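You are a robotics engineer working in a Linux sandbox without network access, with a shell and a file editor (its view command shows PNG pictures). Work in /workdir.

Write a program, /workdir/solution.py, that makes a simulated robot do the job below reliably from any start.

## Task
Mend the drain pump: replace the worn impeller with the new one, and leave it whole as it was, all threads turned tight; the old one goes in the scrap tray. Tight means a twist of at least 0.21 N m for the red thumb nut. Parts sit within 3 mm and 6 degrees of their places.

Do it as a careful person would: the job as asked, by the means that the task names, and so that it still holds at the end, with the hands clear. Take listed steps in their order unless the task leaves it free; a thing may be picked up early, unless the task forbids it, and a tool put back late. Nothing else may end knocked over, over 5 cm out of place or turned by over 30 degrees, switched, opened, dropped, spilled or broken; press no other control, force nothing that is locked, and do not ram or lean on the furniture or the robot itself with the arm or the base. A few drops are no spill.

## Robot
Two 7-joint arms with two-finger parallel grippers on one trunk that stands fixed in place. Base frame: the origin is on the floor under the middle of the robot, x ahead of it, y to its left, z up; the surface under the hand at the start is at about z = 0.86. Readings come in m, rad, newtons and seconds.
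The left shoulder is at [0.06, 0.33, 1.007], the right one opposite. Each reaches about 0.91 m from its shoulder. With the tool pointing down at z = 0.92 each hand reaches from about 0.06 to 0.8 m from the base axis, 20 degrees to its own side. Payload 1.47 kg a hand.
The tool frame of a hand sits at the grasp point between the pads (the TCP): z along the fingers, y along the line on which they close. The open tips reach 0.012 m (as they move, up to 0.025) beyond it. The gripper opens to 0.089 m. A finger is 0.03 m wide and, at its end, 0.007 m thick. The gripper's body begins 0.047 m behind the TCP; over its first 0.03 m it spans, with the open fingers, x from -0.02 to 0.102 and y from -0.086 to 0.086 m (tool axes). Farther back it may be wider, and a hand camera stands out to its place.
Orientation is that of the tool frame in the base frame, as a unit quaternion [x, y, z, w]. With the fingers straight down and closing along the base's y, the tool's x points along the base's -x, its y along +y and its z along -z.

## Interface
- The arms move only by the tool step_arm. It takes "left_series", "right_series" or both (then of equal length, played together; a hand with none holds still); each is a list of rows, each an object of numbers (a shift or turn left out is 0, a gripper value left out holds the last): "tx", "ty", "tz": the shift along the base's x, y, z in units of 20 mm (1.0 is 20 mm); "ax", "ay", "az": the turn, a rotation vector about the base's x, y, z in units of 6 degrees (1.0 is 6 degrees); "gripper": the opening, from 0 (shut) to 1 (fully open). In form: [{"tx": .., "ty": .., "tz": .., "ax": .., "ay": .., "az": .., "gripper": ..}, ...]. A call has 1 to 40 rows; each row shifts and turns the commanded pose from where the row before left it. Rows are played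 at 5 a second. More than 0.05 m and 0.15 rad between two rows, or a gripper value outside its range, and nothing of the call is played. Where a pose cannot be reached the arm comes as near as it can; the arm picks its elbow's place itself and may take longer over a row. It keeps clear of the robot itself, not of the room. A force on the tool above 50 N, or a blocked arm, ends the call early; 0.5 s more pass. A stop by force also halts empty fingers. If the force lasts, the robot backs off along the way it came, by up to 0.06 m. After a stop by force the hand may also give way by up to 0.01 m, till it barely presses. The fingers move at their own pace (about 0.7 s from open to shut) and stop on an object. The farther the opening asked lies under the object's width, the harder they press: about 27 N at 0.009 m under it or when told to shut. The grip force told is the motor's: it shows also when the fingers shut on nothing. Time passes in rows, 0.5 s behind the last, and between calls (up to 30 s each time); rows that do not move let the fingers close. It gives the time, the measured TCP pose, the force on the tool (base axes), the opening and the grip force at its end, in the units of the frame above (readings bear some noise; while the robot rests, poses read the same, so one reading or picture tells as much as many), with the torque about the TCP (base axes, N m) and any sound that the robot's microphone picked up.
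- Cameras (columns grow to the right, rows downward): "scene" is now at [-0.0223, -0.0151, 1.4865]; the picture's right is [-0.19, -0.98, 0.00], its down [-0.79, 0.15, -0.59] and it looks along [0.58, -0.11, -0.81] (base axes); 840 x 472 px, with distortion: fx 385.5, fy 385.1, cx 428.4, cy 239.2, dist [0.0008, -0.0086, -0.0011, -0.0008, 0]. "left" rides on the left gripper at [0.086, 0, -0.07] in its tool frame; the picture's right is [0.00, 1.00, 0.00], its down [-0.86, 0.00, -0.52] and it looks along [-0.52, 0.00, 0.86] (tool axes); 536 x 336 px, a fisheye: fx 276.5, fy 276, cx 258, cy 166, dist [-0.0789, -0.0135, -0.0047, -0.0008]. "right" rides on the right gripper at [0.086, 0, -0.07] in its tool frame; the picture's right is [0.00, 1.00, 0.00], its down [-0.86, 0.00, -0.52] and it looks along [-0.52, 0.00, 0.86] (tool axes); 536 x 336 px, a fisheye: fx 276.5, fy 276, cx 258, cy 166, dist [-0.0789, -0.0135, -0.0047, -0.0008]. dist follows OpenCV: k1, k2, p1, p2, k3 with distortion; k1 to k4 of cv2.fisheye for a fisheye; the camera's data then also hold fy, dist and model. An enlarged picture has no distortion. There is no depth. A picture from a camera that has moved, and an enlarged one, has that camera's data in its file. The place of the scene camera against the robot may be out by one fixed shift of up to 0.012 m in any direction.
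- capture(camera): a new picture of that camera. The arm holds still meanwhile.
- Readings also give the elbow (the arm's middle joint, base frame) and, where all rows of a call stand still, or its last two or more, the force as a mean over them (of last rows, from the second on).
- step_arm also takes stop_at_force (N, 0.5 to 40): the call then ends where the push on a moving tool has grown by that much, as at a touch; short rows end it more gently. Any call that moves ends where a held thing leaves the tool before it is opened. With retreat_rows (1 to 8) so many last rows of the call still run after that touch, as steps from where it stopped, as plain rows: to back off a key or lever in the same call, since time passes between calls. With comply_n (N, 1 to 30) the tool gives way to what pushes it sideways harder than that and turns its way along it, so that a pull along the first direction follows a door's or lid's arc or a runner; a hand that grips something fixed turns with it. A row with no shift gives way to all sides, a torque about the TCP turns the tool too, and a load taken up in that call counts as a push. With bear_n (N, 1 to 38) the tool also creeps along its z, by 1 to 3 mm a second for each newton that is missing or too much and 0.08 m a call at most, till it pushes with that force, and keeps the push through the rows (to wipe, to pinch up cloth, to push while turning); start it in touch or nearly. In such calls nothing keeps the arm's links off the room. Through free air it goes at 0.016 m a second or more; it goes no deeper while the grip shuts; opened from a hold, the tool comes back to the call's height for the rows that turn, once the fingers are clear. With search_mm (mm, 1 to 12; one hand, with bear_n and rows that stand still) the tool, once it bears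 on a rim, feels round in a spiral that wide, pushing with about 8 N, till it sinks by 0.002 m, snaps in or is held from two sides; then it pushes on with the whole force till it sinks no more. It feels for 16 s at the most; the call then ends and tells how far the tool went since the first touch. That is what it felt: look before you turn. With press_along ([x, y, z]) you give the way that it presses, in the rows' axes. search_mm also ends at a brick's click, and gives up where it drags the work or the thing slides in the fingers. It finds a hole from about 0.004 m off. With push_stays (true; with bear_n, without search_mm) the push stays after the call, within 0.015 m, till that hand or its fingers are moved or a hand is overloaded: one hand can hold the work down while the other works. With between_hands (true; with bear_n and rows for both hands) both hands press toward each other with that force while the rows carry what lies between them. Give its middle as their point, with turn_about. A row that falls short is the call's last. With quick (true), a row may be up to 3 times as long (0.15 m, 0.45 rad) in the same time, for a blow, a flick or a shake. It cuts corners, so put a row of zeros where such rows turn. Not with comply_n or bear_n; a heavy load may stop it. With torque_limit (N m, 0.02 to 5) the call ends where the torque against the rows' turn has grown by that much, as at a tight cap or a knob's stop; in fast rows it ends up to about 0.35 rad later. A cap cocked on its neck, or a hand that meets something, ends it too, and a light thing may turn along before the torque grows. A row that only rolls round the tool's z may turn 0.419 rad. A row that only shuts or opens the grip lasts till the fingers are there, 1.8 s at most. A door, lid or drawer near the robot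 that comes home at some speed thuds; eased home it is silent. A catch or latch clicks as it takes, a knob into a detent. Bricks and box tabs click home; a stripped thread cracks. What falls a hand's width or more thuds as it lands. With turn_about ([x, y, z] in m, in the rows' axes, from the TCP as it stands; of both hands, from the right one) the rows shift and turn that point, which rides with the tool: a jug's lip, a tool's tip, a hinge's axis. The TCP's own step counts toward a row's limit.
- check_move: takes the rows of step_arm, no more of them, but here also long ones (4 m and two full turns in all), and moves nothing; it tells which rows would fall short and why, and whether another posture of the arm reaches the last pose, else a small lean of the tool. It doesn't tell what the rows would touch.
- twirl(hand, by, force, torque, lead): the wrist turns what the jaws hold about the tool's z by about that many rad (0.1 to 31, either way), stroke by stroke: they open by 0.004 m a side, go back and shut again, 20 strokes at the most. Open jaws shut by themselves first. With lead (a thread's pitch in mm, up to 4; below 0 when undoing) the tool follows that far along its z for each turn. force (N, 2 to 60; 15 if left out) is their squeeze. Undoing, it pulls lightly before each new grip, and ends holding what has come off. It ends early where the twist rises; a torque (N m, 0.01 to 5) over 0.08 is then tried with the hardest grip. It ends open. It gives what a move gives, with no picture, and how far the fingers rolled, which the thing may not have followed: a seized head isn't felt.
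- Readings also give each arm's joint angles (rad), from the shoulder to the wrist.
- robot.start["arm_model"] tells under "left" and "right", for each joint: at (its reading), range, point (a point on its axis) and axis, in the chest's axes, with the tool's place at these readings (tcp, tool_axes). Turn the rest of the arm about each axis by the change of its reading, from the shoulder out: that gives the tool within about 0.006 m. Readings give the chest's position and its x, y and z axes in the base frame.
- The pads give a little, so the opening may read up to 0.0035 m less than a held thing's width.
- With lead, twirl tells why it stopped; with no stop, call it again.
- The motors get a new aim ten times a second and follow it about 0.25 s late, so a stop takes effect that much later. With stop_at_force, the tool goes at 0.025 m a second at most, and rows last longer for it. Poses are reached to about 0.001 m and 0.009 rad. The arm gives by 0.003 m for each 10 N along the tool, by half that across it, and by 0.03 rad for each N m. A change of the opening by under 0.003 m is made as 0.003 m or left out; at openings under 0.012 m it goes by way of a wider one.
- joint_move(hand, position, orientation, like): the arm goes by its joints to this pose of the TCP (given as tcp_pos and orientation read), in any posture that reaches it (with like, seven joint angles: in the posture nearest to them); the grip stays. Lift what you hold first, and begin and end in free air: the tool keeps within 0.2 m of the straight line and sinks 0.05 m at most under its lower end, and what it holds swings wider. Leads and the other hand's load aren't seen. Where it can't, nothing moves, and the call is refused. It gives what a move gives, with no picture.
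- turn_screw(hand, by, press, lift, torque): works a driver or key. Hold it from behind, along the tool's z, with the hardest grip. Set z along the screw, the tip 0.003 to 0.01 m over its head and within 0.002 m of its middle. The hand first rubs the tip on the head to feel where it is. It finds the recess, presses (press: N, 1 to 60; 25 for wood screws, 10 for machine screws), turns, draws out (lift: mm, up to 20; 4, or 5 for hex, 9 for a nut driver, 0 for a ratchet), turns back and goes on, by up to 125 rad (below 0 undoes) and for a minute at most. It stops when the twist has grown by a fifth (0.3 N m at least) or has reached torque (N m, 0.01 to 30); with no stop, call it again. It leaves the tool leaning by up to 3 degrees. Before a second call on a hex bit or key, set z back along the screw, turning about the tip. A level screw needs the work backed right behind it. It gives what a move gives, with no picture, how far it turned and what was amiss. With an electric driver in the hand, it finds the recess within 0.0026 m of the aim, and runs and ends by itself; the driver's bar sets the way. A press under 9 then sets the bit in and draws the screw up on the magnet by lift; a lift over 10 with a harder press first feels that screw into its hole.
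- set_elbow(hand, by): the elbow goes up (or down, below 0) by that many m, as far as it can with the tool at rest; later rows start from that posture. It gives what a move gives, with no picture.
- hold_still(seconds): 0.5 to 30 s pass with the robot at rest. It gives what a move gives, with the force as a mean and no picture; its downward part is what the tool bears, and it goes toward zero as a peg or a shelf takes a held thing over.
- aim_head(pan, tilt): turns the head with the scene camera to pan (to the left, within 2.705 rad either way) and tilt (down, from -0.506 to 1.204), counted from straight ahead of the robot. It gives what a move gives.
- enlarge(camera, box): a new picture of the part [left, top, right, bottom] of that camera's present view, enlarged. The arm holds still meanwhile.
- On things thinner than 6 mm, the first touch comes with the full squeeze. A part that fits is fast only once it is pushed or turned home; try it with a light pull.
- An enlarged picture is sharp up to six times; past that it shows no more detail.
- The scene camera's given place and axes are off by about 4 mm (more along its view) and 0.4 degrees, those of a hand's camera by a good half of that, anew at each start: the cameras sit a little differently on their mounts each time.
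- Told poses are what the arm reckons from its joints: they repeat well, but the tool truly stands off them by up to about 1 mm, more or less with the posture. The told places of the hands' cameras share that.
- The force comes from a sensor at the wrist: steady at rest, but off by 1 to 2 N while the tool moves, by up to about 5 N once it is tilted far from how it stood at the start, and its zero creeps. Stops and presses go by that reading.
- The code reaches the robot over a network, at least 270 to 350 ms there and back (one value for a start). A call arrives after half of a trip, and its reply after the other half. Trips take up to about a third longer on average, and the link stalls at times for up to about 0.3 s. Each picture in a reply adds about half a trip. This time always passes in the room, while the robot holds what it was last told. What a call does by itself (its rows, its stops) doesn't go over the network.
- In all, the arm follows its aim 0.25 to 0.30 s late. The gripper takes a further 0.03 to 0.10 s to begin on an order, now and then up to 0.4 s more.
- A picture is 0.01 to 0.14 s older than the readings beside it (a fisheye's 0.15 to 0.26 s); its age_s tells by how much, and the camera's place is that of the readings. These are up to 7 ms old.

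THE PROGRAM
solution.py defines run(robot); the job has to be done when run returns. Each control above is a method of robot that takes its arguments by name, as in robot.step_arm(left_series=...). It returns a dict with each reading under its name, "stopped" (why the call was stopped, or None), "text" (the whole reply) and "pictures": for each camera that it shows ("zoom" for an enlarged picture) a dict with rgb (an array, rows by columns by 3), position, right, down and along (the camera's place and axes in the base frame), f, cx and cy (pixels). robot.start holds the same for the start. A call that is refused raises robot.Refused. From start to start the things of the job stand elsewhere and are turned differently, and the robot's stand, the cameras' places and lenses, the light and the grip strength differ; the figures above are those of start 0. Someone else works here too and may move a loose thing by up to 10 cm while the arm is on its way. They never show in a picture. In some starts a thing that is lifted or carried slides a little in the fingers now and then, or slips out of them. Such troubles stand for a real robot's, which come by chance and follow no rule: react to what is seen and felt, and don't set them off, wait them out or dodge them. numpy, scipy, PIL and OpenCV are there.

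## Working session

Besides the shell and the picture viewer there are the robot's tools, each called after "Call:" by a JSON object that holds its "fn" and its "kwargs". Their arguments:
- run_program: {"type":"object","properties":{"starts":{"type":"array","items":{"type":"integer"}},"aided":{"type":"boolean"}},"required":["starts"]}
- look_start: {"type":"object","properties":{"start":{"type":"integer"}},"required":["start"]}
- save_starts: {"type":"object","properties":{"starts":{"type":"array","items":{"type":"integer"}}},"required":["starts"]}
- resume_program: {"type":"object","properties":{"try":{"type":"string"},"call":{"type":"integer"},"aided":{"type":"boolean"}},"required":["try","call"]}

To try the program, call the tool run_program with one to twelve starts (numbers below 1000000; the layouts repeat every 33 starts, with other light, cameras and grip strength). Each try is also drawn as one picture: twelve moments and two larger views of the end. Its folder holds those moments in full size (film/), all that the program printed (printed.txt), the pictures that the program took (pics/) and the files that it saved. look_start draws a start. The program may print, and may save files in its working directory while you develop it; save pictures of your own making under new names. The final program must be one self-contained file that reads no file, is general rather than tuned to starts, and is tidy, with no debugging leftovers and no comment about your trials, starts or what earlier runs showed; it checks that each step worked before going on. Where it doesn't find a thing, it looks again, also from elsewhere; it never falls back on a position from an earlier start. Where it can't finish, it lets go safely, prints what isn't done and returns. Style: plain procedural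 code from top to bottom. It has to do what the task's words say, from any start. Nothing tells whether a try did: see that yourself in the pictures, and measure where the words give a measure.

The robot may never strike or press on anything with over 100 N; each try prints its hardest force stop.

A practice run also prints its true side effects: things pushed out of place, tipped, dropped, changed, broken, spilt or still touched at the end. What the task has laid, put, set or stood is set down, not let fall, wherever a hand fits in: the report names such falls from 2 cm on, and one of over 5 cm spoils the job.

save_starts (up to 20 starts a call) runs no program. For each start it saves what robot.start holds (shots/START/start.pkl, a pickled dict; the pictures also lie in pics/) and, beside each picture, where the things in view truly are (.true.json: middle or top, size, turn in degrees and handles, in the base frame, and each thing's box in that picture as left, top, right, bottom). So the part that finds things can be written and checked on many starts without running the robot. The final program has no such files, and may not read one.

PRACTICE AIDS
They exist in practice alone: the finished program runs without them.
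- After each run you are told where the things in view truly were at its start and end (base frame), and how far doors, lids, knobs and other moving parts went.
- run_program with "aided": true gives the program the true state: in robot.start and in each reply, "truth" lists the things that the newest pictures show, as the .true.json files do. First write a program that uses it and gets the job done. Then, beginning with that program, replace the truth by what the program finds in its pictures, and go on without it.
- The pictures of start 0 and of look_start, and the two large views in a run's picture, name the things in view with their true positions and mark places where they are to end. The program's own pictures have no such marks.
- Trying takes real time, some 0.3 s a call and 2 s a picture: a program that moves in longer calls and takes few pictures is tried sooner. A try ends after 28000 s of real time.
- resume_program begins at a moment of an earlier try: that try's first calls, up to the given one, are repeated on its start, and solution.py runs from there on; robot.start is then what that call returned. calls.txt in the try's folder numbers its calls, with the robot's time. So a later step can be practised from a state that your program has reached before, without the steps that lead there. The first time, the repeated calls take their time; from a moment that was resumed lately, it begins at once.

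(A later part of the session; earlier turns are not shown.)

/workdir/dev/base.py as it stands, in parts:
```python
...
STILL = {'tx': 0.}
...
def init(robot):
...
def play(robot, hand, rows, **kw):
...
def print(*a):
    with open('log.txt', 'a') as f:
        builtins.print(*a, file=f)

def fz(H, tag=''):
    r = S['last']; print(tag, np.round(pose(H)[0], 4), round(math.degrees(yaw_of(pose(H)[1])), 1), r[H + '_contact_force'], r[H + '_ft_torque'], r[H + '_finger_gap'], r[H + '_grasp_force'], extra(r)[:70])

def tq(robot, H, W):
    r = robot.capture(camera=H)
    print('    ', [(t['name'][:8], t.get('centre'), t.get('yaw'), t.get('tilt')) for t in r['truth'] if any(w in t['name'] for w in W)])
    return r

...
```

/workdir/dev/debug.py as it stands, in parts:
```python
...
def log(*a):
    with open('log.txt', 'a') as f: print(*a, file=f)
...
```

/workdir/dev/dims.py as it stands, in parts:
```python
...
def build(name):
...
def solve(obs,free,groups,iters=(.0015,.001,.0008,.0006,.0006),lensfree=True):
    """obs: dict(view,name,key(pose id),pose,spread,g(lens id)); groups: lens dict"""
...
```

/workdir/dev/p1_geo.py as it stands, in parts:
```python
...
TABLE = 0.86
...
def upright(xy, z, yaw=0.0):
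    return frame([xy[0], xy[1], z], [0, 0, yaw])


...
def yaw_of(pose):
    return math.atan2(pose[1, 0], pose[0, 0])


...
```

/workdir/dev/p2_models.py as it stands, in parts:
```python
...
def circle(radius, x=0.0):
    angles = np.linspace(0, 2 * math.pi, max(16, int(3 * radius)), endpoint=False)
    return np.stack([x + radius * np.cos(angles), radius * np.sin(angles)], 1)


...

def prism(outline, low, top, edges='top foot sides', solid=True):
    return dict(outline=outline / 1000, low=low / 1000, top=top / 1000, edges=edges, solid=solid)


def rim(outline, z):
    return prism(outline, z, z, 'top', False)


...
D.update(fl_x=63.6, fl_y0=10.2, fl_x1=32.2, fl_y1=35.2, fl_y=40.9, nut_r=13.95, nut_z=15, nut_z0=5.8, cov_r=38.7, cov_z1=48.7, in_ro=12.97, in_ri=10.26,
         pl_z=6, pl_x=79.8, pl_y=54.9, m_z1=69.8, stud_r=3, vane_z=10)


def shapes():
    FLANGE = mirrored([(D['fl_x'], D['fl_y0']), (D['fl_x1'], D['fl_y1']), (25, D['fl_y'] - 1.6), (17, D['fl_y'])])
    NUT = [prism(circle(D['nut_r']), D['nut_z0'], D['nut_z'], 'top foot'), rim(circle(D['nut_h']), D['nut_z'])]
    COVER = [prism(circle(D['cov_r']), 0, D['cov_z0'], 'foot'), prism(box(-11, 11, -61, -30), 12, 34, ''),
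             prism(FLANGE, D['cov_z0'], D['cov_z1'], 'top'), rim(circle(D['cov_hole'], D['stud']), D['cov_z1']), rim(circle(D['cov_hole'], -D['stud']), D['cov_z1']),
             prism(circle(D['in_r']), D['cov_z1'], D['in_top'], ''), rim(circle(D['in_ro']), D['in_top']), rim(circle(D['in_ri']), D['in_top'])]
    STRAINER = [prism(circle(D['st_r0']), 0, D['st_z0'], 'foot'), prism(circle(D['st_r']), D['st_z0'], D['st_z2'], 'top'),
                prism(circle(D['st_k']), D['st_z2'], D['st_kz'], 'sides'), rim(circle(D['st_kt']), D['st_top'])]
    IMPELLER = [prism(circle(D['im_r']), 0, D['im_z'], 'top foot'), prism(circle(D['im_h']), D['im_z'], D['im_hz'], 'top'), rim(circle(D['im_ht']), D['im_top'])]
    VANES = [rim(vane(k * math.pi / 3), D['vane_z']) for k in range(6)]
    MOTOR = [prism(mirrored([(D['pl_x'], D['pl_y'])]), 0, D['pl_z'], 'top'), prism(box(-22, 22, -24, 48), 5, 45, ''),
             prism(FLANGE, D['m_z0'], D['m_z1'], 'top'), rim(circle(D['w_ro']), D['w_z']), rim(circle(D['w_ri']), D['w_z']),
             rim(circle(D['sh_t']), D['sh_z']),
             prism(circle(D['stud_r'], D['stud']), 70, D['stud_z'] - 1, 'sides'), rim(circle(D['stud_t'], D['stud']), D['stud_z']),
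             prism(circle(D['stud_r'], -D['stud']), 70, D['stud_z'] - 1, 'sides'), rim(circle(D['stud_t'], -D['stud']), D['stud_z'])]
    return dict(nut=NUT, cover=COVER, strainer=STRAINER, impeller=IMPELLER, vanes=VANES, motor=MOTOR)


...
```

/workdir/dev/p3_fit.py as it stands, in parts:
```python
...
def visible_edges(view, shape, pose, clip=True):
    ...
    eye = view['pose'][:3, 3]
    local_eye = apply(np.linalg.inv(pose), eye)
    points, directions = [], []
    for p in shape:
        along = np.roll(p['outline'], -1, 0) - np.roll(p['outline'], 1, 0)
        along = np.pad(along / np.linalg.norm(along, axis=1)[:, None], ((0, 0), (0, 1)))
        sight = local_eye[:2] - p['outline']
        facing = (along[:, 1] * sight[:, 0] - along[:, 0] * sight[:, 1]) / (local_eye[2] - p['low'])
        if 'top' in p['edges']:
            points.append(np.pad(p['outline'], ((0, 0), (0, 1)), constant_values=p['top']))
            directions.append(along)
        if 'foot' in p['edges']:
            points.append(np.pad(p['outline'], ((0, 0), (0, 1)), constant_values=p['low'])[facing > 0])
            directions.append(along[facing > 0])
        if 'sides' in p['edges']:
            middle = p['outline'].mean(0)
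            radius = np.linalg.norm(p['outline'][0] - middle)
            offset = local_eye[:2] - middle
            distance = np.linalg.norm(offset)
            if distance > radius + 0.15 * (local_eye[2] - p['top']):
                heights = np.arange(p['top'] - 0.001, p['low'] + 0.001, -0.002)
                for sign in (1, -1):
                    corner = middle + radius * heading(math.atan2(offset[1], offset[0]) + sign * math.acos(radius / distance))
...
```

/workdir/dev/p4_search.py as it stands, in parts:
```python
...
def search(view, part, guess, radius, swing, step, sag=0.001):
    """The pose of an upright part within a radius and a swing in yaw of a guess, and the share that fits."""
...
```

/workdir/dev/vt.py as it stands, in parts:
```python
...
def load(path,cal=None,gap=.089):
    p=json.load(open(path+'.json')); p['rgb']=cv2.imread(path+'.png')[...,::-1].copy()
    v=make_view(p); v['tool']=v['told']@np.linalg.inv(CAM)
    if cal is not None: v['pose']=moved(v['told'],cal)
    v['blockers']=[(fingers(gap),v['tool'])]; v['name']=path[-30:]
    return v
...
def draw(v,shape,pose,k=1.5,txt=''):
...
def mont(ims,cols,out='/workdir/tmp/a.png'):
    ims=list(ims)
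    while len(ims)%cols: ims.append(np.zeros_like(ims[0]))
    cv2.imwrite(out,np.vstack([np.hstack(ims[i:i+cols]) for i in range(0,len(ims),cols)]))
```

View /workdir/tmp/a.png

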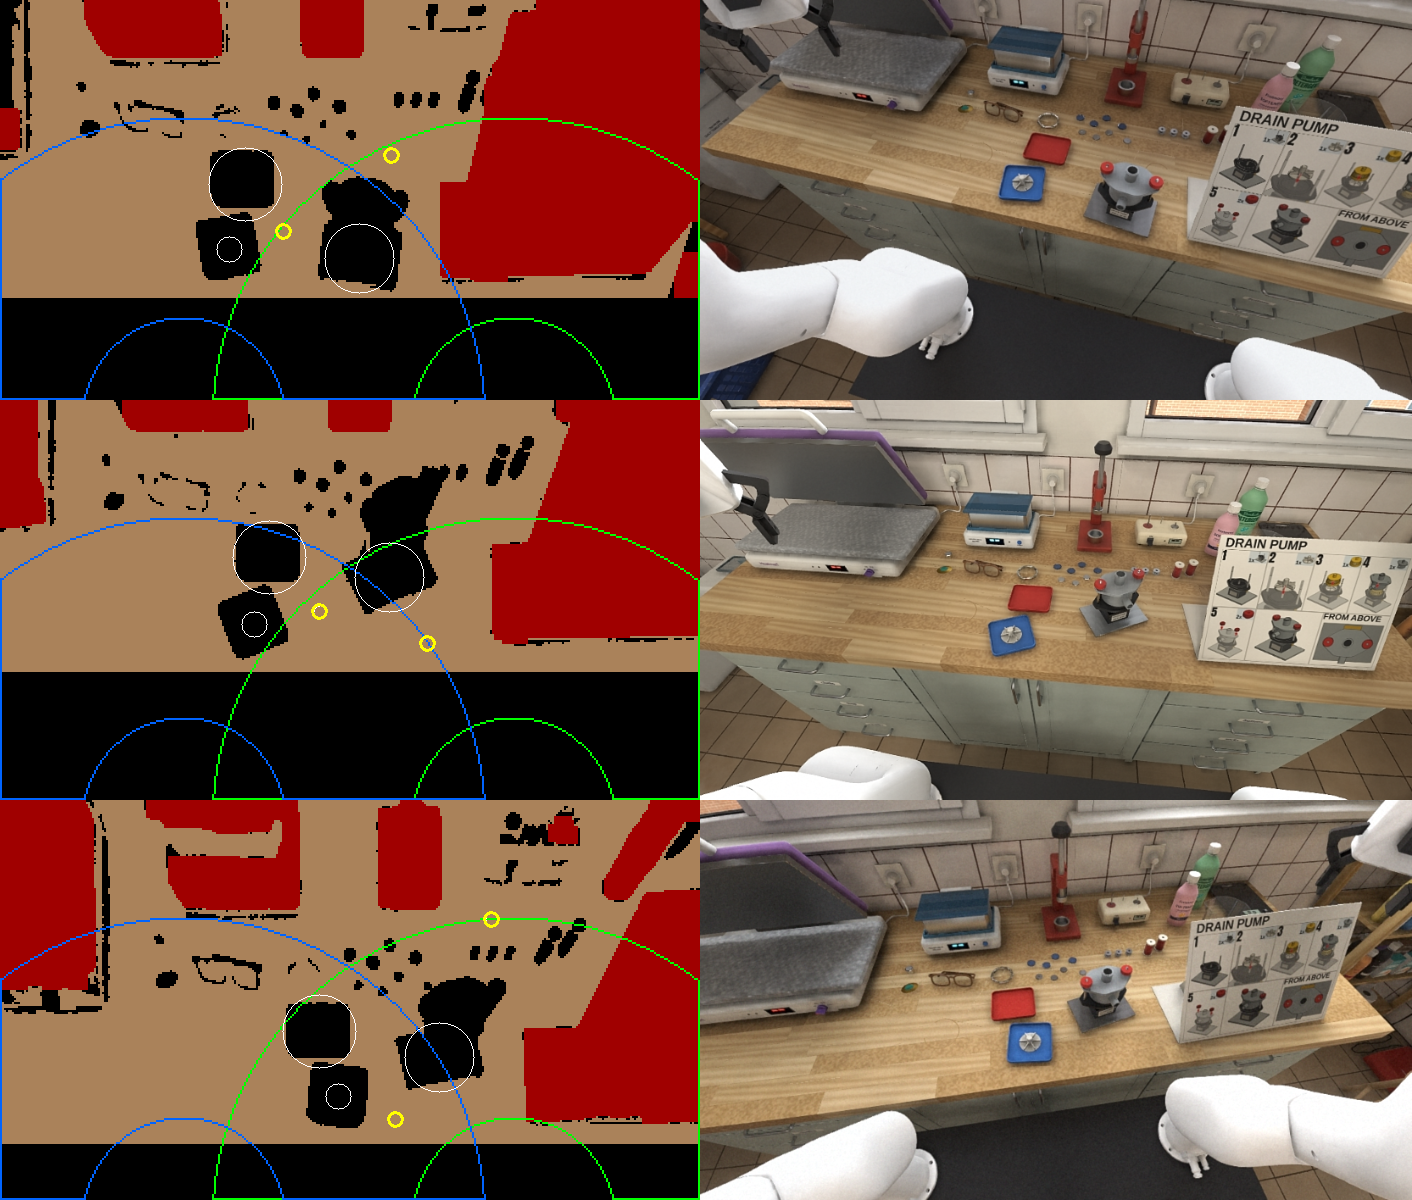

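```bash
cd /workdir && sed -n '/step 2/,/step 3/p' runs/019_start23/log.txt | cut -c1-150 | head -28; for s in 4 1 0 2 19 23 25 30; do python - <<E
import re,ast,numpy as np
F=[];
for l in open('runs/019_start$s/log.txt'):
    m=re.search(r'n=(\d+).*F=(\[.*?\]) T=(\[.*?\]) g=([\d.]+)',l)
    if m and int(m[1])>=7 and 26<float(m[4])<29 and 'stop' not in l: F.append(np.hypot(*ast.literal_eval(m[2])[:2]))
print($s,np.round(F,1).tolist())
E
done; grep -h -A1 "n=7.*stop_at_force': 14" runs/019_start*/log.txt | grep "g=1[23]" | cut -c1-150 | head
```

```text
===== step 2 take off the second nut calls=49 t=143.6 wall=274
  [50] t=147 r n=12 p=[350.0, -217.5, 1079.7] yaw=2.4 e=[0.4, 0.1, -0.3] F=[-0.2, 0.2, 0.0] T=[-0.02, -0.03, 0.0] g=37.6  
  <13> glance pump share=0.84 at=[347.0, -164.3, 860.3] yaw=-87.1 tilt=0.2 err=[0.0, 1.4, 0.3] dyaw=-0.1 truetilt=0
  [52] t=151 r n=14 p=[350.2, -217.6, 1079.7] yaw=-110.4 e=[0.5, -0.3, -0.3] F=[0.0, 0.5, -0.2] T=[-0.07, 0.0, 0.01] g=37.6  
  [53] t=153 r n=2 p=[349.5, -217.6, 1038.4] yaw=-110.4 e=[-0.2, -0.3, 0.4] F=[0.0, 0.2, 0.0] T=[-0.03, -0.01, 0.0] g=37.6  
  [54] t=154 r n=5 p=[349.2, -217.3, 1015.8] yaw=-110.4 e=[-0.5, -0.0, -0.2] F=[0.0, -0.1, 0.1] T=[0.0, 0.0, 0.02] g=37.6 {'stop_at_force': 6} 
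  [55] t=158 r n=14 p=[348.5, -218.3, 1016.5] yaw=153.4 e=[-0.9, -1.0, -0.1] F=[0.4, -2.4, -1.9] T=[-0.01, -0.17, -0.02] g=27.5  
  [56] t=162 r n=14 p=[349.6, -217.4, 1017.2] yaw=-110.8 e=[-0.1, -0.1, 0.5] F=[0.0, 0.1, 0.1] T=[-0.01, 0.01, 0.0] g=37.6  
  [57] t=166 r n=14 p=[349.3, -218.9, 1017.3] yaw=153.1 e=[-0.3, -1.5, -0.4] F=[-1.5, -4.6, 0.0] T=[-0.03, -0.14, -0.02] g=27.3  
  [58] t=170 r n=14 p=[349.4, -216.9, 1018.4] yaw=-110.8 e=[-0.3, 0.4, 0.9] F=[0.0, 0.0, 0.0] T=[-0.01, 0.0, 0.01] g=38.5  
  [59] t=174 r n=14 p=[350.3, -219.7, 1018.9] yaw=153.1 e=[0.8, -2.6, 0.1] F=[1.2, -6.1, -0.8] T=[-0.03, -0.18, -0.02] g=27.3  
  [60] t=178 r n=14 p=[349.6, -216.9, 1018.7] yaw=-110.4 e=[-0.1, 0.4, 0.5] F=[0.0, 0.1, 0.0] T=[-0.01, 0.0, 0.0] g=38.5  
  [61] t=182 r n=14 p=[350.5, -220.1, 1019.2] yaw=153.1 e=[0.9, -3.0, -0.0] F=[0.8, -7.4, -0.9] T=[0.02, -0.06, -0.03] g=27.5  
  [62] t=186 r n=14 p=[349.5, -217.2, 1019.8] yaw=-110.6 e=[-0.2, 0.1, 0.9] F=[-0.1, -0.2, 0.0] T=[0.02, -0.01, 0.01] g=37.6  
  [63] t=190 r n=14 p=[350.9, -220.4, 1020.5] yaw=153.1 e=[1.3, -3.2, 0.3] F=[2.2, -8.3, -0.2] T=[0.05, -0.21, 0.0] g=27.9  
  [64] t=194 r n=14 p=[350.0, -217.5, 1020.5] yaw=-110.8 e=[0.3, -0.2, 0.8] F=[0.2, 0.0, -0.1] T=[0.0, 0.03, 0.0] g=38.1  
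  [65] t=199 r n=14 p=[350.5, -220.8, 1020.9] yaw=152.8 e=[0.6, -3.4, 0.0] F=[3.2, -8.1, -0.6] T=[-0.04, -0.17, 0.0] g=27.9  
  [66] t=203 r n=14 p=[350.0, -217.5, 1021.4] yaw=-110.6 e=[0.3, -0.2, 1.0] F=[0.1, 0.0, 0.1] T=[-0.01, 0.0, 0.01] g=38.1  
  [67] t=207 r n=14 p=[350.3, -220.7, 1021.4] yaw=153.0 e=[0.4, -3.3, -0.3] F=[2.5, -8.7, -0.1] T=[-0.16, -0.16, -0.02] g=27.3  
  [68] t=211 r n=14 p=[349.5, -217.0, 1021.7] yaw=-110.6 e=[-0.2, 0.3, 0.6] F=[0.0, -0.2, -0.1] T=[0.01, 0.0, 0.0] g=38.5  
  [69] t=215 r n=14 p=[350.3, -220.7, 1022.9] yaw=152.9 e=[0.7, -3.6, 0.7] F=[0.7, -10.2, 1.4] T=[-0.13, -0.06, 0.01] g=27.3  
  [70] t=220 r n=14 p=[349.7, -217.0, 1022.7] yaw=-110.4 e=[0.0, 0.3, 0.8] F=[0.4, 0.0, 0.0] T=[0.0, 0.06, 0.0] g=38.5  
  [71] t=224 r n=14 p=[350.7, -221.3, 1023.2] yaw=152.9 e=[1.0, -4.2, 0.1] F=[3.3, -8.9, 0.0] T=[-0.21, -0.06, 0.03] g=27.5  
  [72] t=225 r n=2 p=[350.6, -220.8, 1023.8] yaw=152.9 e=[0.9, -3.7, -0.4] F=[2.7, -8.4, -0.4] T=[-0.21, -0.05, 0.02] g=27.5  
  [73] t=226 r n=2 p=[350.7, -220.8, 1024.9] yaw=152.9 e=[1.0, -3.7, -0.4] F=[3.0, -8.0, -1.4] T=[-0.14, -0.03, 0.01] g=27.5  
  [74] t=227 r n=2 p=[350.7, -220.8, 1025.0] yaw=152.9 e=[1.0, -3.7, -0.3] F=[2.7, -8.0, -1.3] T=[-0.16, -0.05, 0.01] g=27.5  
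  [75] t=230 r n=9 p=[349.5, -217.4, 1052.1] yaw=152.8 e=[-0.2, -0.3, 0.8] F=[0.1, 0.0, -0.3] T=[0.0, 0.03, 0.01] g=27.5 {'stop_at_force': 14} 
  [76] t=231 r n=3 p=[349.6, -217.4, 1090.5] yaw=152.9 e=[-0.1, -0.3, 0.5] F=[0.1, 0.0, -0.2] T=[0.0, 0.0, 0.0] g=27.5  
4 [2.7, 0.8, 1.0, 3.1, 0.9, 0.9, 0.5, 4.3, 0.6, 0.4, 6.1, 6.0, 4.2, 4.0, 4.5, 0.7, 4.6, 4.0, 3.1, 0.4, 1.1, 0.2, 0.3]
1 [3.3, 0.6, 0.8, 0.6, 1.4, 3.5, 2.9, 3.6, 1.1, 0.2, 2.5, 3.6, 3.2, 3.3, 3.1, 3.0, 2.5, 2.9, 3.6, 3.8, 2.3, 3.4, 0.1, 0.5]
0 [3.8, 0.3, 3.8, 3.0, 2.8, 3.3, 2.9, 3.2, 0.8, 0.1, 0.8, 1.0, 0.9, 0.7, 3.0, 3.8, 1.0, 0.6, 3.0, 3.2, 0.6, 0.4]
2 [0.3, 2.8, 0.2, 0.3, 0.3, 0.2, 0.8, 0.2, 0.2, 0.1, 0.6, 0.5, 2.9, 0.5, 0.3, 0.3, 0.3, 1.7, 0.6, 0.2, 0.1, 0.1]
19 [2.8, 3.6, 0.6, 0.5, 4.3, 0.9, 0.5, 0.6, 0.3, 0.4, 0.1, 0.5, 1.1, 0.7, 0.1, 0.7, 0.6, 1.0, 0.2, 0.7, 0.2, 0.7, 0.5, 0.6, 0.6, 3.0, 0.5, 0.7, 0.4, 0.2, 0.7, 0.7, 0.5, 0.7]
23 [3.0, 2.9, 2.7, 3.0, 3.2, 3.9, 4.4, 3.3, 2.7, 0.4, 2.4, 4.8, 6.2, 7.4, 8.6, 8.7, 9.1, 10.2, 9.5, 0.3]
25 [2.8, 2.6, 0.4, 0.3, 2.6, 2.7, 2.8, 2.7, 0.3, 0.6, 1.0, 0.5, 2.3, 0.3, 0.5, 0.4, 0.4, 0.2, 0.5, 0.7]
30 [0.4, 1.0, 0.9, 0.8, 3.0, 0.7, 1.0, 0.5, 0.2, 0.1, 3.7, 3.2, 4.3, 0.1, 3.0, 3.6, 2.8, 3.2, 0.2, 3.1, 0.2, 0.5, 0.4, 2.6, 3.6, 1.7, 0.3, 3.8, 0.5, 3.3, 0.4, 3.2, 0.1, 0.3]
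  [151] t=367 r n=7 p=[411.5, -240.6, 991.7] yaw=129.4 e=[0.2, -0.1, 1.5] F=[-0.1, 0.3, -0.2] T=[-0.04, -0.01, 0.0] g=13.9 {'stop_at_force': 14} 
  [152] t=369 r n=7 p=[410.9, -240.5, 1089.1] yaw=129.5 e=[-0.4, 0.0, -0.9] F=[-0.4, 0.3, -0.2] T=[-0.04, -0.07, -0.01] g=13.9  
  [121] t=329 r n=7 p=[386.3, -178.7, 991.1] yaw=98.1 e=[0.7, 0.3, 1.2] F=[-0.4, 0.5, -0.8] T=[-0.07, -0.05, 0.0] g=13.9 {'stop_at_force': 14} 
  [122] t=332 r n=7 p=[385.1, -178.9, 1090.1] yaw=98.1 e=[-0.5, 0.1, 0.1] F=[0.0, 0.1, -0.1] T=[-0.01, 0.01, 0.0] g=13.9  
```

```bash
cd /workdir && cat dev/base.py > solution.py && cat >> solution.py <<'E'

def run(robot):
    init(robot); H='right'
    tq(robot,H,('nut','motor')); fz(H,'start')
    for i in range(10):
        play(robot,H,[{'tz':.1},STILL]); fz(H,str(i)); tq(robot,H,('nut','motor'))
E
sed -n 78,86p runs/019_start1/calls.txt
```

```text
78 233.8 s step_arm
79 237.2 s step_arm
80 238.5 s step_arm
81 239.7 s step_arm
82 241.0 s step_arm
83 242.7 s step_arm
84 244.8 s step_arm
85 246.7 s step_arm
86 249.8 s step_arm
```

Call:
{"fn": "resume_program", "kwargs": {"try": "019_start1", "call": 82, "aided": true}}

```text
start 1: the program ran to its end; ended at 259 s after 21 calls; force stops 0; side effects: drain nut1 is still touched; picture: runs/020_start1/film.png
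truly, at the start (base frame, m): drain pump motor middle [0.385, -0.021, 0.934], turned -98.0 degrees; new impeller middle [0.402, 0.239, 0.877], turned 100.0 degrees; pump cover middle [0.374, -0.02, 0.976], turned -98.0 degrees; red thumb nut middle [0.392, 0.031, 0.995], turned -98.0 degrees; red thumb nut middle [0.378, -0.074, 0.995], turned -98.0 degrees; drain scrap top [0.535, 0.21, 0.864], turned 90.0 degrees; pump leaflet middle [0.439, -0.392, 0.993], turned -89.0 degrees; spares dish middle [0.402, 0.239, 0.866], turned 100.0 degrees; scrap tray middle [0.535, 0.21, 0.866], turned 90.0 degrees
truly, at the end (base frame, m): drain pump motor middle [0.384, -0.021, 0.934], turned -97.0 degrees; new impeller middle [0.402, 0.239, 0.877], turned 100.0 degrees; pump cover middle [0.373, -0.02, 0.976], turned -97.0 degrees; red thumb nut middle [0.436, 0.131, 0.868], turned -13.0 degrees; red thumb nut middle [0.378, -0.073, 1.022], turned 63.0 degrees; drain scrap top [0.535, 0.21, 0.864], turned 90.0 degrees; button back middle [0.626, -0.006, 0.862], turned 90.0 degrees; pump leaflet middle [0.439, -0.392, 0.993], turned -89.0 degrees; button back middle [0.618, 0.084, 0.862], turned 90.0 degrees; button back middle [0.647, 0.051, 0.862], turned 90.0 degrees; empty bobbin middle [0.69, -0.1, 0.866], turned 90.0 degrees; spares dish middle [0.402, 0.239, 0.866], turned 100.0 degrees; cloth button shell middle [0.681, 0.017, 0.862], turned 90.0 degrees; empty bobbin middle [0.69, -0.135, 0.866], turned 90.0 degrees; button back middle [0.629, 0.129, 0.862], turned 90.0 degrees; scrap tray middle [0.535, 0.21, 0.866], turned 90.0 degrees
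```

```bash
cd /workdir && cut -c1-220 runs/020_start1/log.txt | sed -E "s/\('red thumb nut', \[0.43[^)]*\),? ?//"
```

```text
     [('drain pu', [0.384, -0.021, 0.934], -97.0, 0), ('red thum', [0.436, 0.131, 0.868], -13.0, 0), ('red thum', [0.377, -0.073, 1.004], 71.0, 0)]
start [ 0.3779 -0.0733  1.0249] -8.7 [2.8, -1.1, -1.3] [-0.06, -0.07, 0.02] 0.0275 25.6 
0 [ 0.3766 -0.0727  1.0272] -8.8 [-0.7, -0.5, -0.3] [-0.06, -0.04, 0.01] 0.0281 26.8 
     [('drain pu', [0.384, -0.021, 0.934], -97.0, 0), ('red thum', [0.436, 0.131, 0.868], -13.0, 0), ('red thum', [0.378, -0.073, 1.003], 63.0, 5)]
1 [ 0.3766 -0.0726  1.0294] -8.9 [-0.1, 0.4, -0.4] [-0.02, -0.03, 0.01] 0.0275 26.4 
     [('drain pu', [0.384, -0.021, 0.934], -97.0, 0), ('red thum', [0.436, 0.131, 0.868], -13.0, 0), ('red thum', [0.378, -0.073, 1.005], 63.0, 5)]
2 [ 0.3769 -0.0727  1.0313] -8.9 [-0.1, 0.3, -0.4] [-0.03, -0.03, 0.01] 0.0275 25.5 
     [('drain pu', [0.384, -0.021, 0.934], -97.0, 0), ('red thum', [0.436, 0.131, 0.868], -13.0, 0), ('red thum', [0.378, -0.073, 1.007], 63.0, 5)]
3 [ 0.3769 -0.0728  1.0331] -8.9 [-0.1, 0.4, -0.5] [-0.04, -0.04, 0.0] 0.0275 25.9 
     [('drain pu', [0.384, -0.021, 0.934], -97.0, 0), ('red thum', [0.436, 0.131, 0.868], -13.0, 0), ('red thum', [0.378, -0.073, 1.009], 63.0, 5)]
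4 [ 0.3768 -0.0726  1.0354] -8.9 [-0.2, 0.3, -0.3] [-0.03, -0.04, 0.0] 0.0275 26.1 
     [('drain pu', [0.384, -0.021, 0.934], -97.0, 0), ('red thum', [0.436, 0.131, 0.868], -13.0, 0), ('red thum', [0.378, -0.073, 1.011], 63.0, 5)]
5 [ 0.377  -0.0726  1.0373] -8.9 [-0.2, 0.4, -0.3] [-0.04, -0.03, 0.01] 0.0275 25.9 
     [('drain pu', [0.384, -0.021, 0.934], -97.0, 0), ('red thum', [0.436, 0.131, 0.868], -13.0, 0), ('red thum', [0.378, -0.073, 1.013], 63.0, 5)]
6 [ 0.377  -0.0726  1.0392] -8.9 [0.0, 0.3, -0.3] [-0.03, -0.02, 0.0] 0.0275 25.5 
     [('drain pu', [0.384, -0.021, 0.934], -97.0, 0), ('red thum', [0.436, 0.131, 0.868], -13.0, 0), ('red thum', [0.378, -0.073, 1.015], 63.0, 5)]
7 [ 0.3769 -0.0727  1.0409] -8.9 [-0.2, 0.2, -0.4] [-0.03, -0.04, 0.0] 0.0275 25.7 
     [('drain pu', [0.384, -0.021, 0.934], -97.0, 0), ('red thum', [0.436, 0.131, 0.868], -13.0, 0), ('red thum', [0.378, -0.073, 1.017], 63.0, 5)]
8 [ 0.3771 -0.0729  1.043 ] -8.9 [0.0, 0.1, -0.4] [0.0, -0.01, 0.01] 0.0275 26.0 
     [('drain pu', [0.384, -0.021, 0.934], -97.0, 0), ('red thum', [0.436, 0.131, 0.868], -13.0, 0), ('red thum', [0.378, -0.073, 1.019], 63.0, 5)]
9 [ 0.377  -0.0727  1.0459] -8.9 [-0.1, 0.2, -0.4] [-0.01, -0.03, 0.01] 0.0275 26.2 
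     [('drain pu', [0.384, -0.021, 0.934], -97.0, 0), ('red thum', [0.436, 0.131, 0.868], -13.0, 0), ('red thum', [0.378, -0.073, 1.022], 63.0, 5)]
```

```bash
cd /workdir/dev && cat > rec.py <<'E'
from vt import *
import pickle
def records(d):
    out=[]
    with open(f'/workdir/runs/{d}/rec.pkl','rb') as f:
        while True:
            try: r=pickle.load(f)
            except EOFError: break
            v=dict(r['view']); v['rgb']=cv2.imdecode(r['jpg'],1)[...,::-1].copy()
            v['soft']=cv2.GaussianBlur(np.sqrt(v['rgb'].astype(np.float32)+12),(0,0),.8); r['view']=v; r['run']=d; out.append(r)
    return out
if __name__=='__main__':
    # rec.py cols scale run:n,n,n ... (n with r = raw)
    ims=[]; k=float(sys.argv[2])
    for a in sys.argv[3:]:
        d,ns=a.split(':'); R={r['n']:r for r in records(d)}
        for n in ns.split(','):
            r=R[int(n.rstrip('r'))]
            if n.endswith('r'):
                im=cv2.resize(r['view']['rgb'][...,::-1],None,fx=k,fy=k,interpolation=cv2.INTER_CUBIC); N=int(536*k); c=np.zeros((N,N,3),np.uint8); c[:im.shape[0],:im.shape[1]]=im[:N,:N]; ims.append(c)
            else: ims.append(draw(r['view'],r['shape'],r['pose'],k,f"{d} {n} {r['tag']} {r['name']} {r['share']:.2f}"))
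    mont(ims,int(sys.argv[1]))
E
python rec.py 3 1 019_start0:11r,11,20r,20,19,22
```

```text
(no output)
```

View /workdir/tmp/a.png

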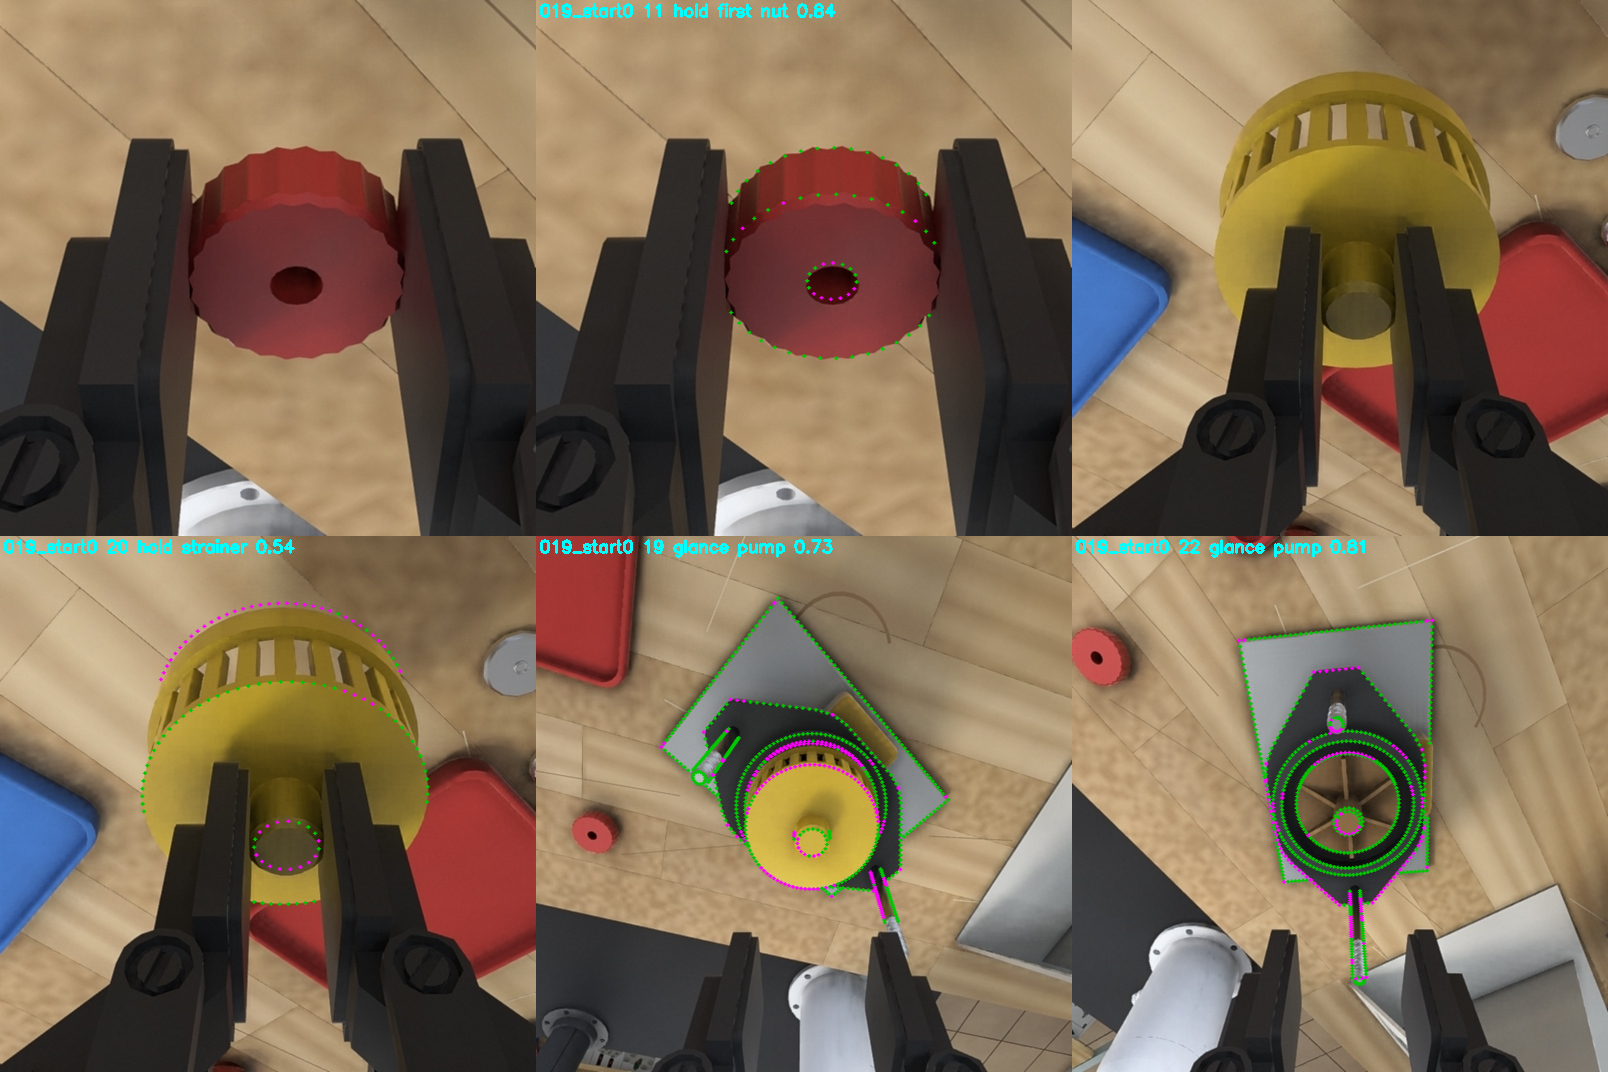

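```bash
cd /workdir/dev && python rec.py 2 1.4 019_start23:20r,24r,17 019_start19:26r
```

```text
(no output)
```

View /workdir/tmp/a.png

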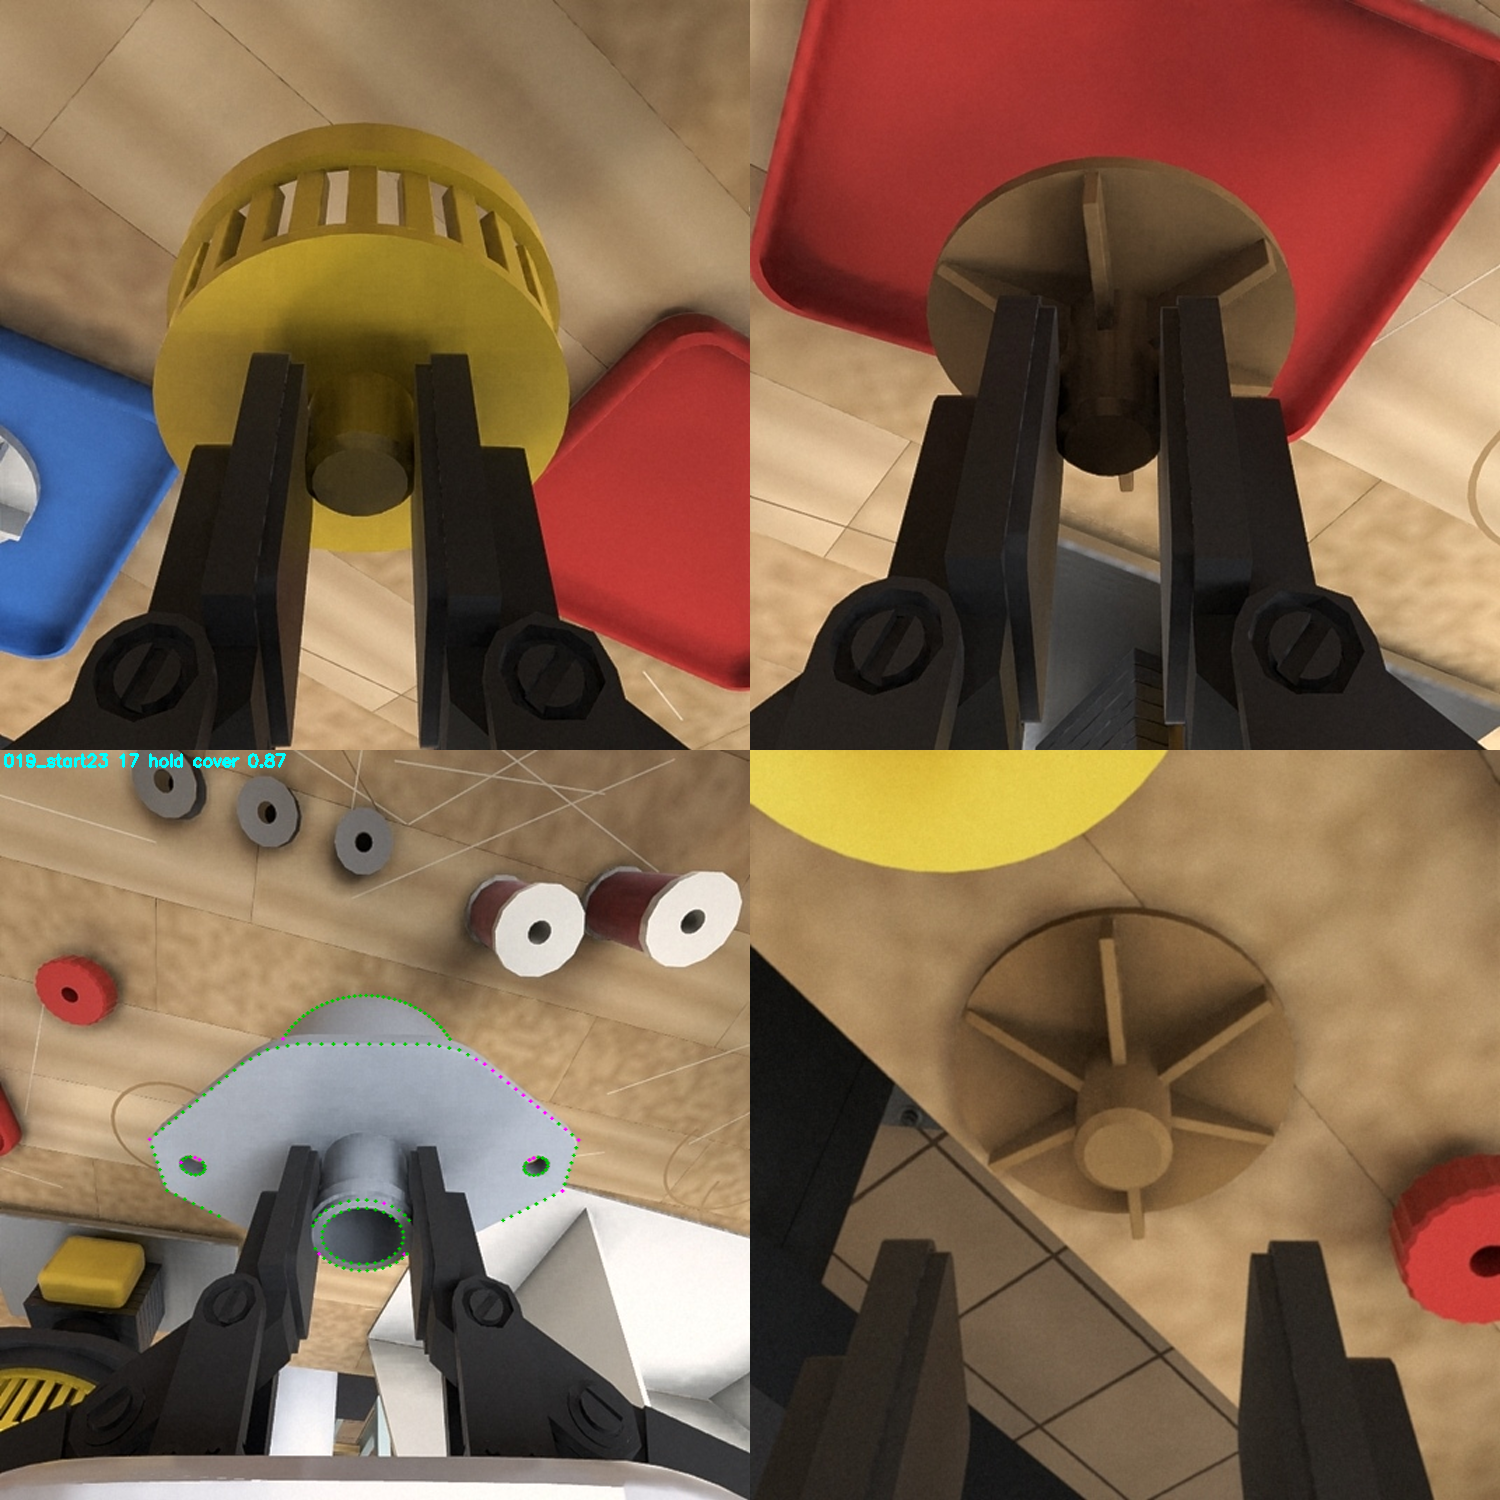

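```bash
cd /workdir/dev && python - <<'E'
p='p3_fit.py'; s=open(p).read()
s=s.replace("""        if 'top' in p['edges']:
            points.append(np.pad(p['outline'], ((0, 0), (0, 1)), constant_values=p['top']))
            directions.append(along)
        if 'foot' in p['edges']:
            points.append(np.pad(p['outline'], ((0, 0), (0, 1)), constant_values=p['low'])[facing > 0])
            directions.append(along[facing > 0])
""","""        for kind, z, shown in (('near', p['top'], facing > 0), ('far', p['top'], facing <= 0), ('foot', p['low'], facing > 0)):
            if kind in p['edges']:
                points.append(np.pad(p['outline'][shown], ((0, 0), (0, 1)), constant_values=z))
                directions.append(along[shown])
""")
open(p,'w').write(s)
p='p2_models.py'; s=open(p).read()
s=s.replace("edges='top foot sides', solid=True","edges, solid=True")
s=s.replace("""def rim(outline, z):
    return prism(outline, z, z, 'top', False)""","""def rim(outline, z, edges='near far'):
    return prism(outline, z, z, edges, False)""")
s=s.replace("NUT = [prism(circle(D['nut_r']), D['nut_z0'], D['nut_z'], 'top foot'), rim(circle(D['nut_h']), D['nut_z'])]",
 "NUT = [prism(circle(D['nut_r']), D['nut_z0'], D['nut_z'], 'far foot'), rim(circle(D['nut_rt']), D['nut_zt'], 'near'), rim(circle(D['nut_h']), D['nut_zt'])]")
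s=s.replace("'top foot'","'near far foot'").replace("'top')","'near far')")
s=s.replace("stud_r=3, vane_z=10)","stud_r=3, vane_z=10, nut_rt=13, nut_zt=16, st_r0=32.3, st_kt=7, st_r=31)")
s=s.replace("prism(circle(D['im_h']), D['im_z'], D['im_hz'], 'near far'), rim(circle(D['im_ht']), D['im_top'])","prism(circle(D['im_h']), D['im_z'], D['im_hz'], 'far'), rim(circle(D['im_ht']), D['im_top'], 'near')")
open(p,'w').write(s)
E
cat > m6.py <<'E'
from rec import *
import dims
from dims import *
D=dims.D
obs=[]; groups={}
for run in sys.argv[1].split(','):
    R=records(run); st=pickle.load(open(f'/workdir/runs/{run}/state1.pkl','rb'))['job']; groups[run]=st['camera']['right']['error']
    for r in R:
        if r['tag'] in ('scan','slid') or r['n']==4 or r['name']=='tray' or r['share']<.5: continue
        if np.abs(r['view']['pose']-r['view']['told']).max()<1e-9: continue
        key=f"{run}.{'m' if r['tag']=='mount' else r['n']}"; pose=r['pose']
        if r['name']=='pump':
            F=r['fitted']
            if any(v>0 for v in F.values()): continue
            name='motor'+''.join('+'+t for n,t in (('cover','cov@'),('first nut','nutB@'),('second nut','nutA@')) if n in F)
            if 'cover' not in F: name+=''.join('+'+t for n,t in (('strainer','str@'),('worn impeller','imp@'),('new impeller','imp@')) if n in F)
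            pose=upright(pose[:2,3],TABLE,yaw_of(pose)); sp=[.01,.01,.0003,.002,.002,.05]
        else:
            name={'first nut':'nut','second nut':'nut','worn impeller':'impeller','new impeller':'impeller+vanes'}.get(r['name'],r['name'])
            spin=.03 if name in('cover','impeller+vanes') else 1e-5
            if r['tag']=='hold':
                pose=r['view']['tool']@r['held']['grip']; sp=[.001,.001,.0003,.005,.005,spin]
            else:
                pose=upright(pose[:2,3],TABLE+.004*(pose[2,3]>.862),yaw_of(pose)); sp=[.01,.01,.0003,.002,.002,spin]
        obs.append(dict(view=r['view'],name=name,key=key,pose=pose,spread=sp,g=run,r=r))
print(len(obs))
free=sys.argv[2].split(',')
solve(obs,free,groups,iters=(.0015,.001,.0008,.0006))
import collections
S=collections.defaultdict(list)
for o in obs: S[o['name']].append(round(o.get('share',0),2))
for k,v in S.items(): print(k,np.round(np.mean(v),2),min(v))
pickle.dump([(o['key'],o['name'],o['fit']) for o in obs],open('/workdir/tmp/fit.pkl','wb'))
E
time python m6.py 019_start0,019_start4,019_start19,019_start23,019_start25,019_start30 nut_r,nut_z,nut_z0,nut_rt,nut_h,st_r0,st_r,st_z2,st_k,st_kt,im_r,im_z,im_h,im_hz,im_ht,w_ro,w_ri,w_z,cov_hole,cov_r,cov_z1,in_ro,in_ri,fl_x,fl_y,fl_y0,fl_y1,m_z1,stud_t,stud_r
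```

```text
89
0.0015 mad 0.2141091297584792 share 0.7243322422522027
0.001 mad 0.1512943005427101 share 0.8404756201799519
0.0008 mad 0.13710095580292622 share 0.8558086800611198
0.0006 mad 0.1313849940652515 share 0.8627520245777849
{'nut_r': (13.92, 0.02), 'nut_z': (14.88, 0.05), 'nut_z0': (5.84, 0.06), 'nut_rt': (13.24, 0.02), 'nut_h': (2.99, 0.02), 'st_r0': (32.6, 0.06), 'st_r': (31.1, 0.03), 'st_z2': (31.81, 0.09), 'st_k': (8.04, 0.07), 'st_kt': (6.52, 0.05), 'im_r': (27.08, 0.02), 'im_z': (2.91, 0.09), 'im_h': (6.9, 0.1), 'im_hz': (24.56, 0.2), 'im_ht': (5.46, 0.06), 'w_ro': (38.57, 0.02), 'w_ri': (33.83, 0.02), 'w_z': (77.73, 0.06), 'cov_hole': (3.91, 0.03), 'cov_r': (38.7, 1.0), 'cov_z1': (48.57, 0.03), 'in_ro': (12.97, 0.01), 'in_ri': (10.25, 0.01), 'fl_x': (63.88, 0.02), 'fl_y': (40.87, 0.01), 'fl_y0': (9.6, 0.17), 'fl_y1': (35.17, 0.02), 'm_z1': (68.28, 0.07), 'stud_t': (1.94, 0.01), 'stud_r': (2.94, 0.01)}
motor+cov@+nutB@+nutA@ 0.86 0.52
nut 0.95 0.53
motor+cov@+nutA@ 0.86 0.75
motor+cov@ 0.84 0.75
cover 0.89 0.86
motor+str@+imp@ 0.79 0.74
strainer 0.72 0.66
motor+imp@ 0.87 0.82
impeller 0.86 0.48
real	0m9.848s
user	0m16.929s
sys	0m0.494s
```

```bash
cd /workdir/dev && python - <<'E'
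p='p2_models.py'; s=open(p).read()
s=s.replace("\n\n\ndef shapes():","""
D.update(nut_r=13.92, nut_z=14.9, nut_rt=13.24, nut_h=3, st_r0=32.6, st_r=31.1, st_z2=31.8, im_r=27.05, im_ht=5.5, w_ro=38.55, w_ri=33.85, w_z=77.75,
         cov_hole=3.9, cov_z1=48.6, fl_x=63.9, fl_y0=9.6, m_z1=68.5, stud_r=2.95)


def shapes():""",1)
open(p,'w').write(s)
E
cat >> m6.py <<'E'
sel=[]
for name in sys.argv[3].split(','):
    L=sorted([o for o in obs if o['name']==name],key=lambda o:o.get('share',0)); sel.append(L[0])
mont([draw(o['view'],build(o['name']),o['fit'],1,f"{o['key']} {o['share']:.2f}") for o in sel],3)
E
python m6.py 019_start0,019_start4,019_start19,019_start23,019_start25,019_start30 st_r0,st_r,st_z2,st_k,st_kt,st_kz,cov_r,m_z1,w_z,cov_z1 nut,strainer,impeller,motor+str@+imp@,motor+imp@,motor+cov@+nutB@+nutA@
```

```text
89
0.0015 mad 0.19119325452053854 share 0.761198688966667
0.001 mad 0.15120042146437326 share 0.8454806736973873
0.0008 mad 0.14068438076040685 share 0.8556429439782478
0.0006 mad 0.13710466525997933 share 0.8616664833241713
{'st_r0': (32.88, 0.06), 'st_r': (31.12, 0.03), 'st_z2': (31.62, 0.09), 'st_k': (8.05, 0.07), 'st_kt': (6.55, 0.05), 'st_kz': (44.5, 1.0), 'cov_r': (38.65, 0.02), 'm_z1': (68.34, 0.07), 'w_z': (77.74, 0.06), 'cov_z1': (48.61, 0.03)}
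motor+cov@+nutB@+nutA@ 0.86 0.51
nut 0.95 0.53
motor+cov@+nutA@ 0.87 0.76
motor+cov@ 0.84 0.76
cover 0.89 0.86
motor+str@+imp@ 0.79 0.73
strainer 0.75 0.68
motor+imp@ 0.86 0.82
impeller 0.85 0.41
```

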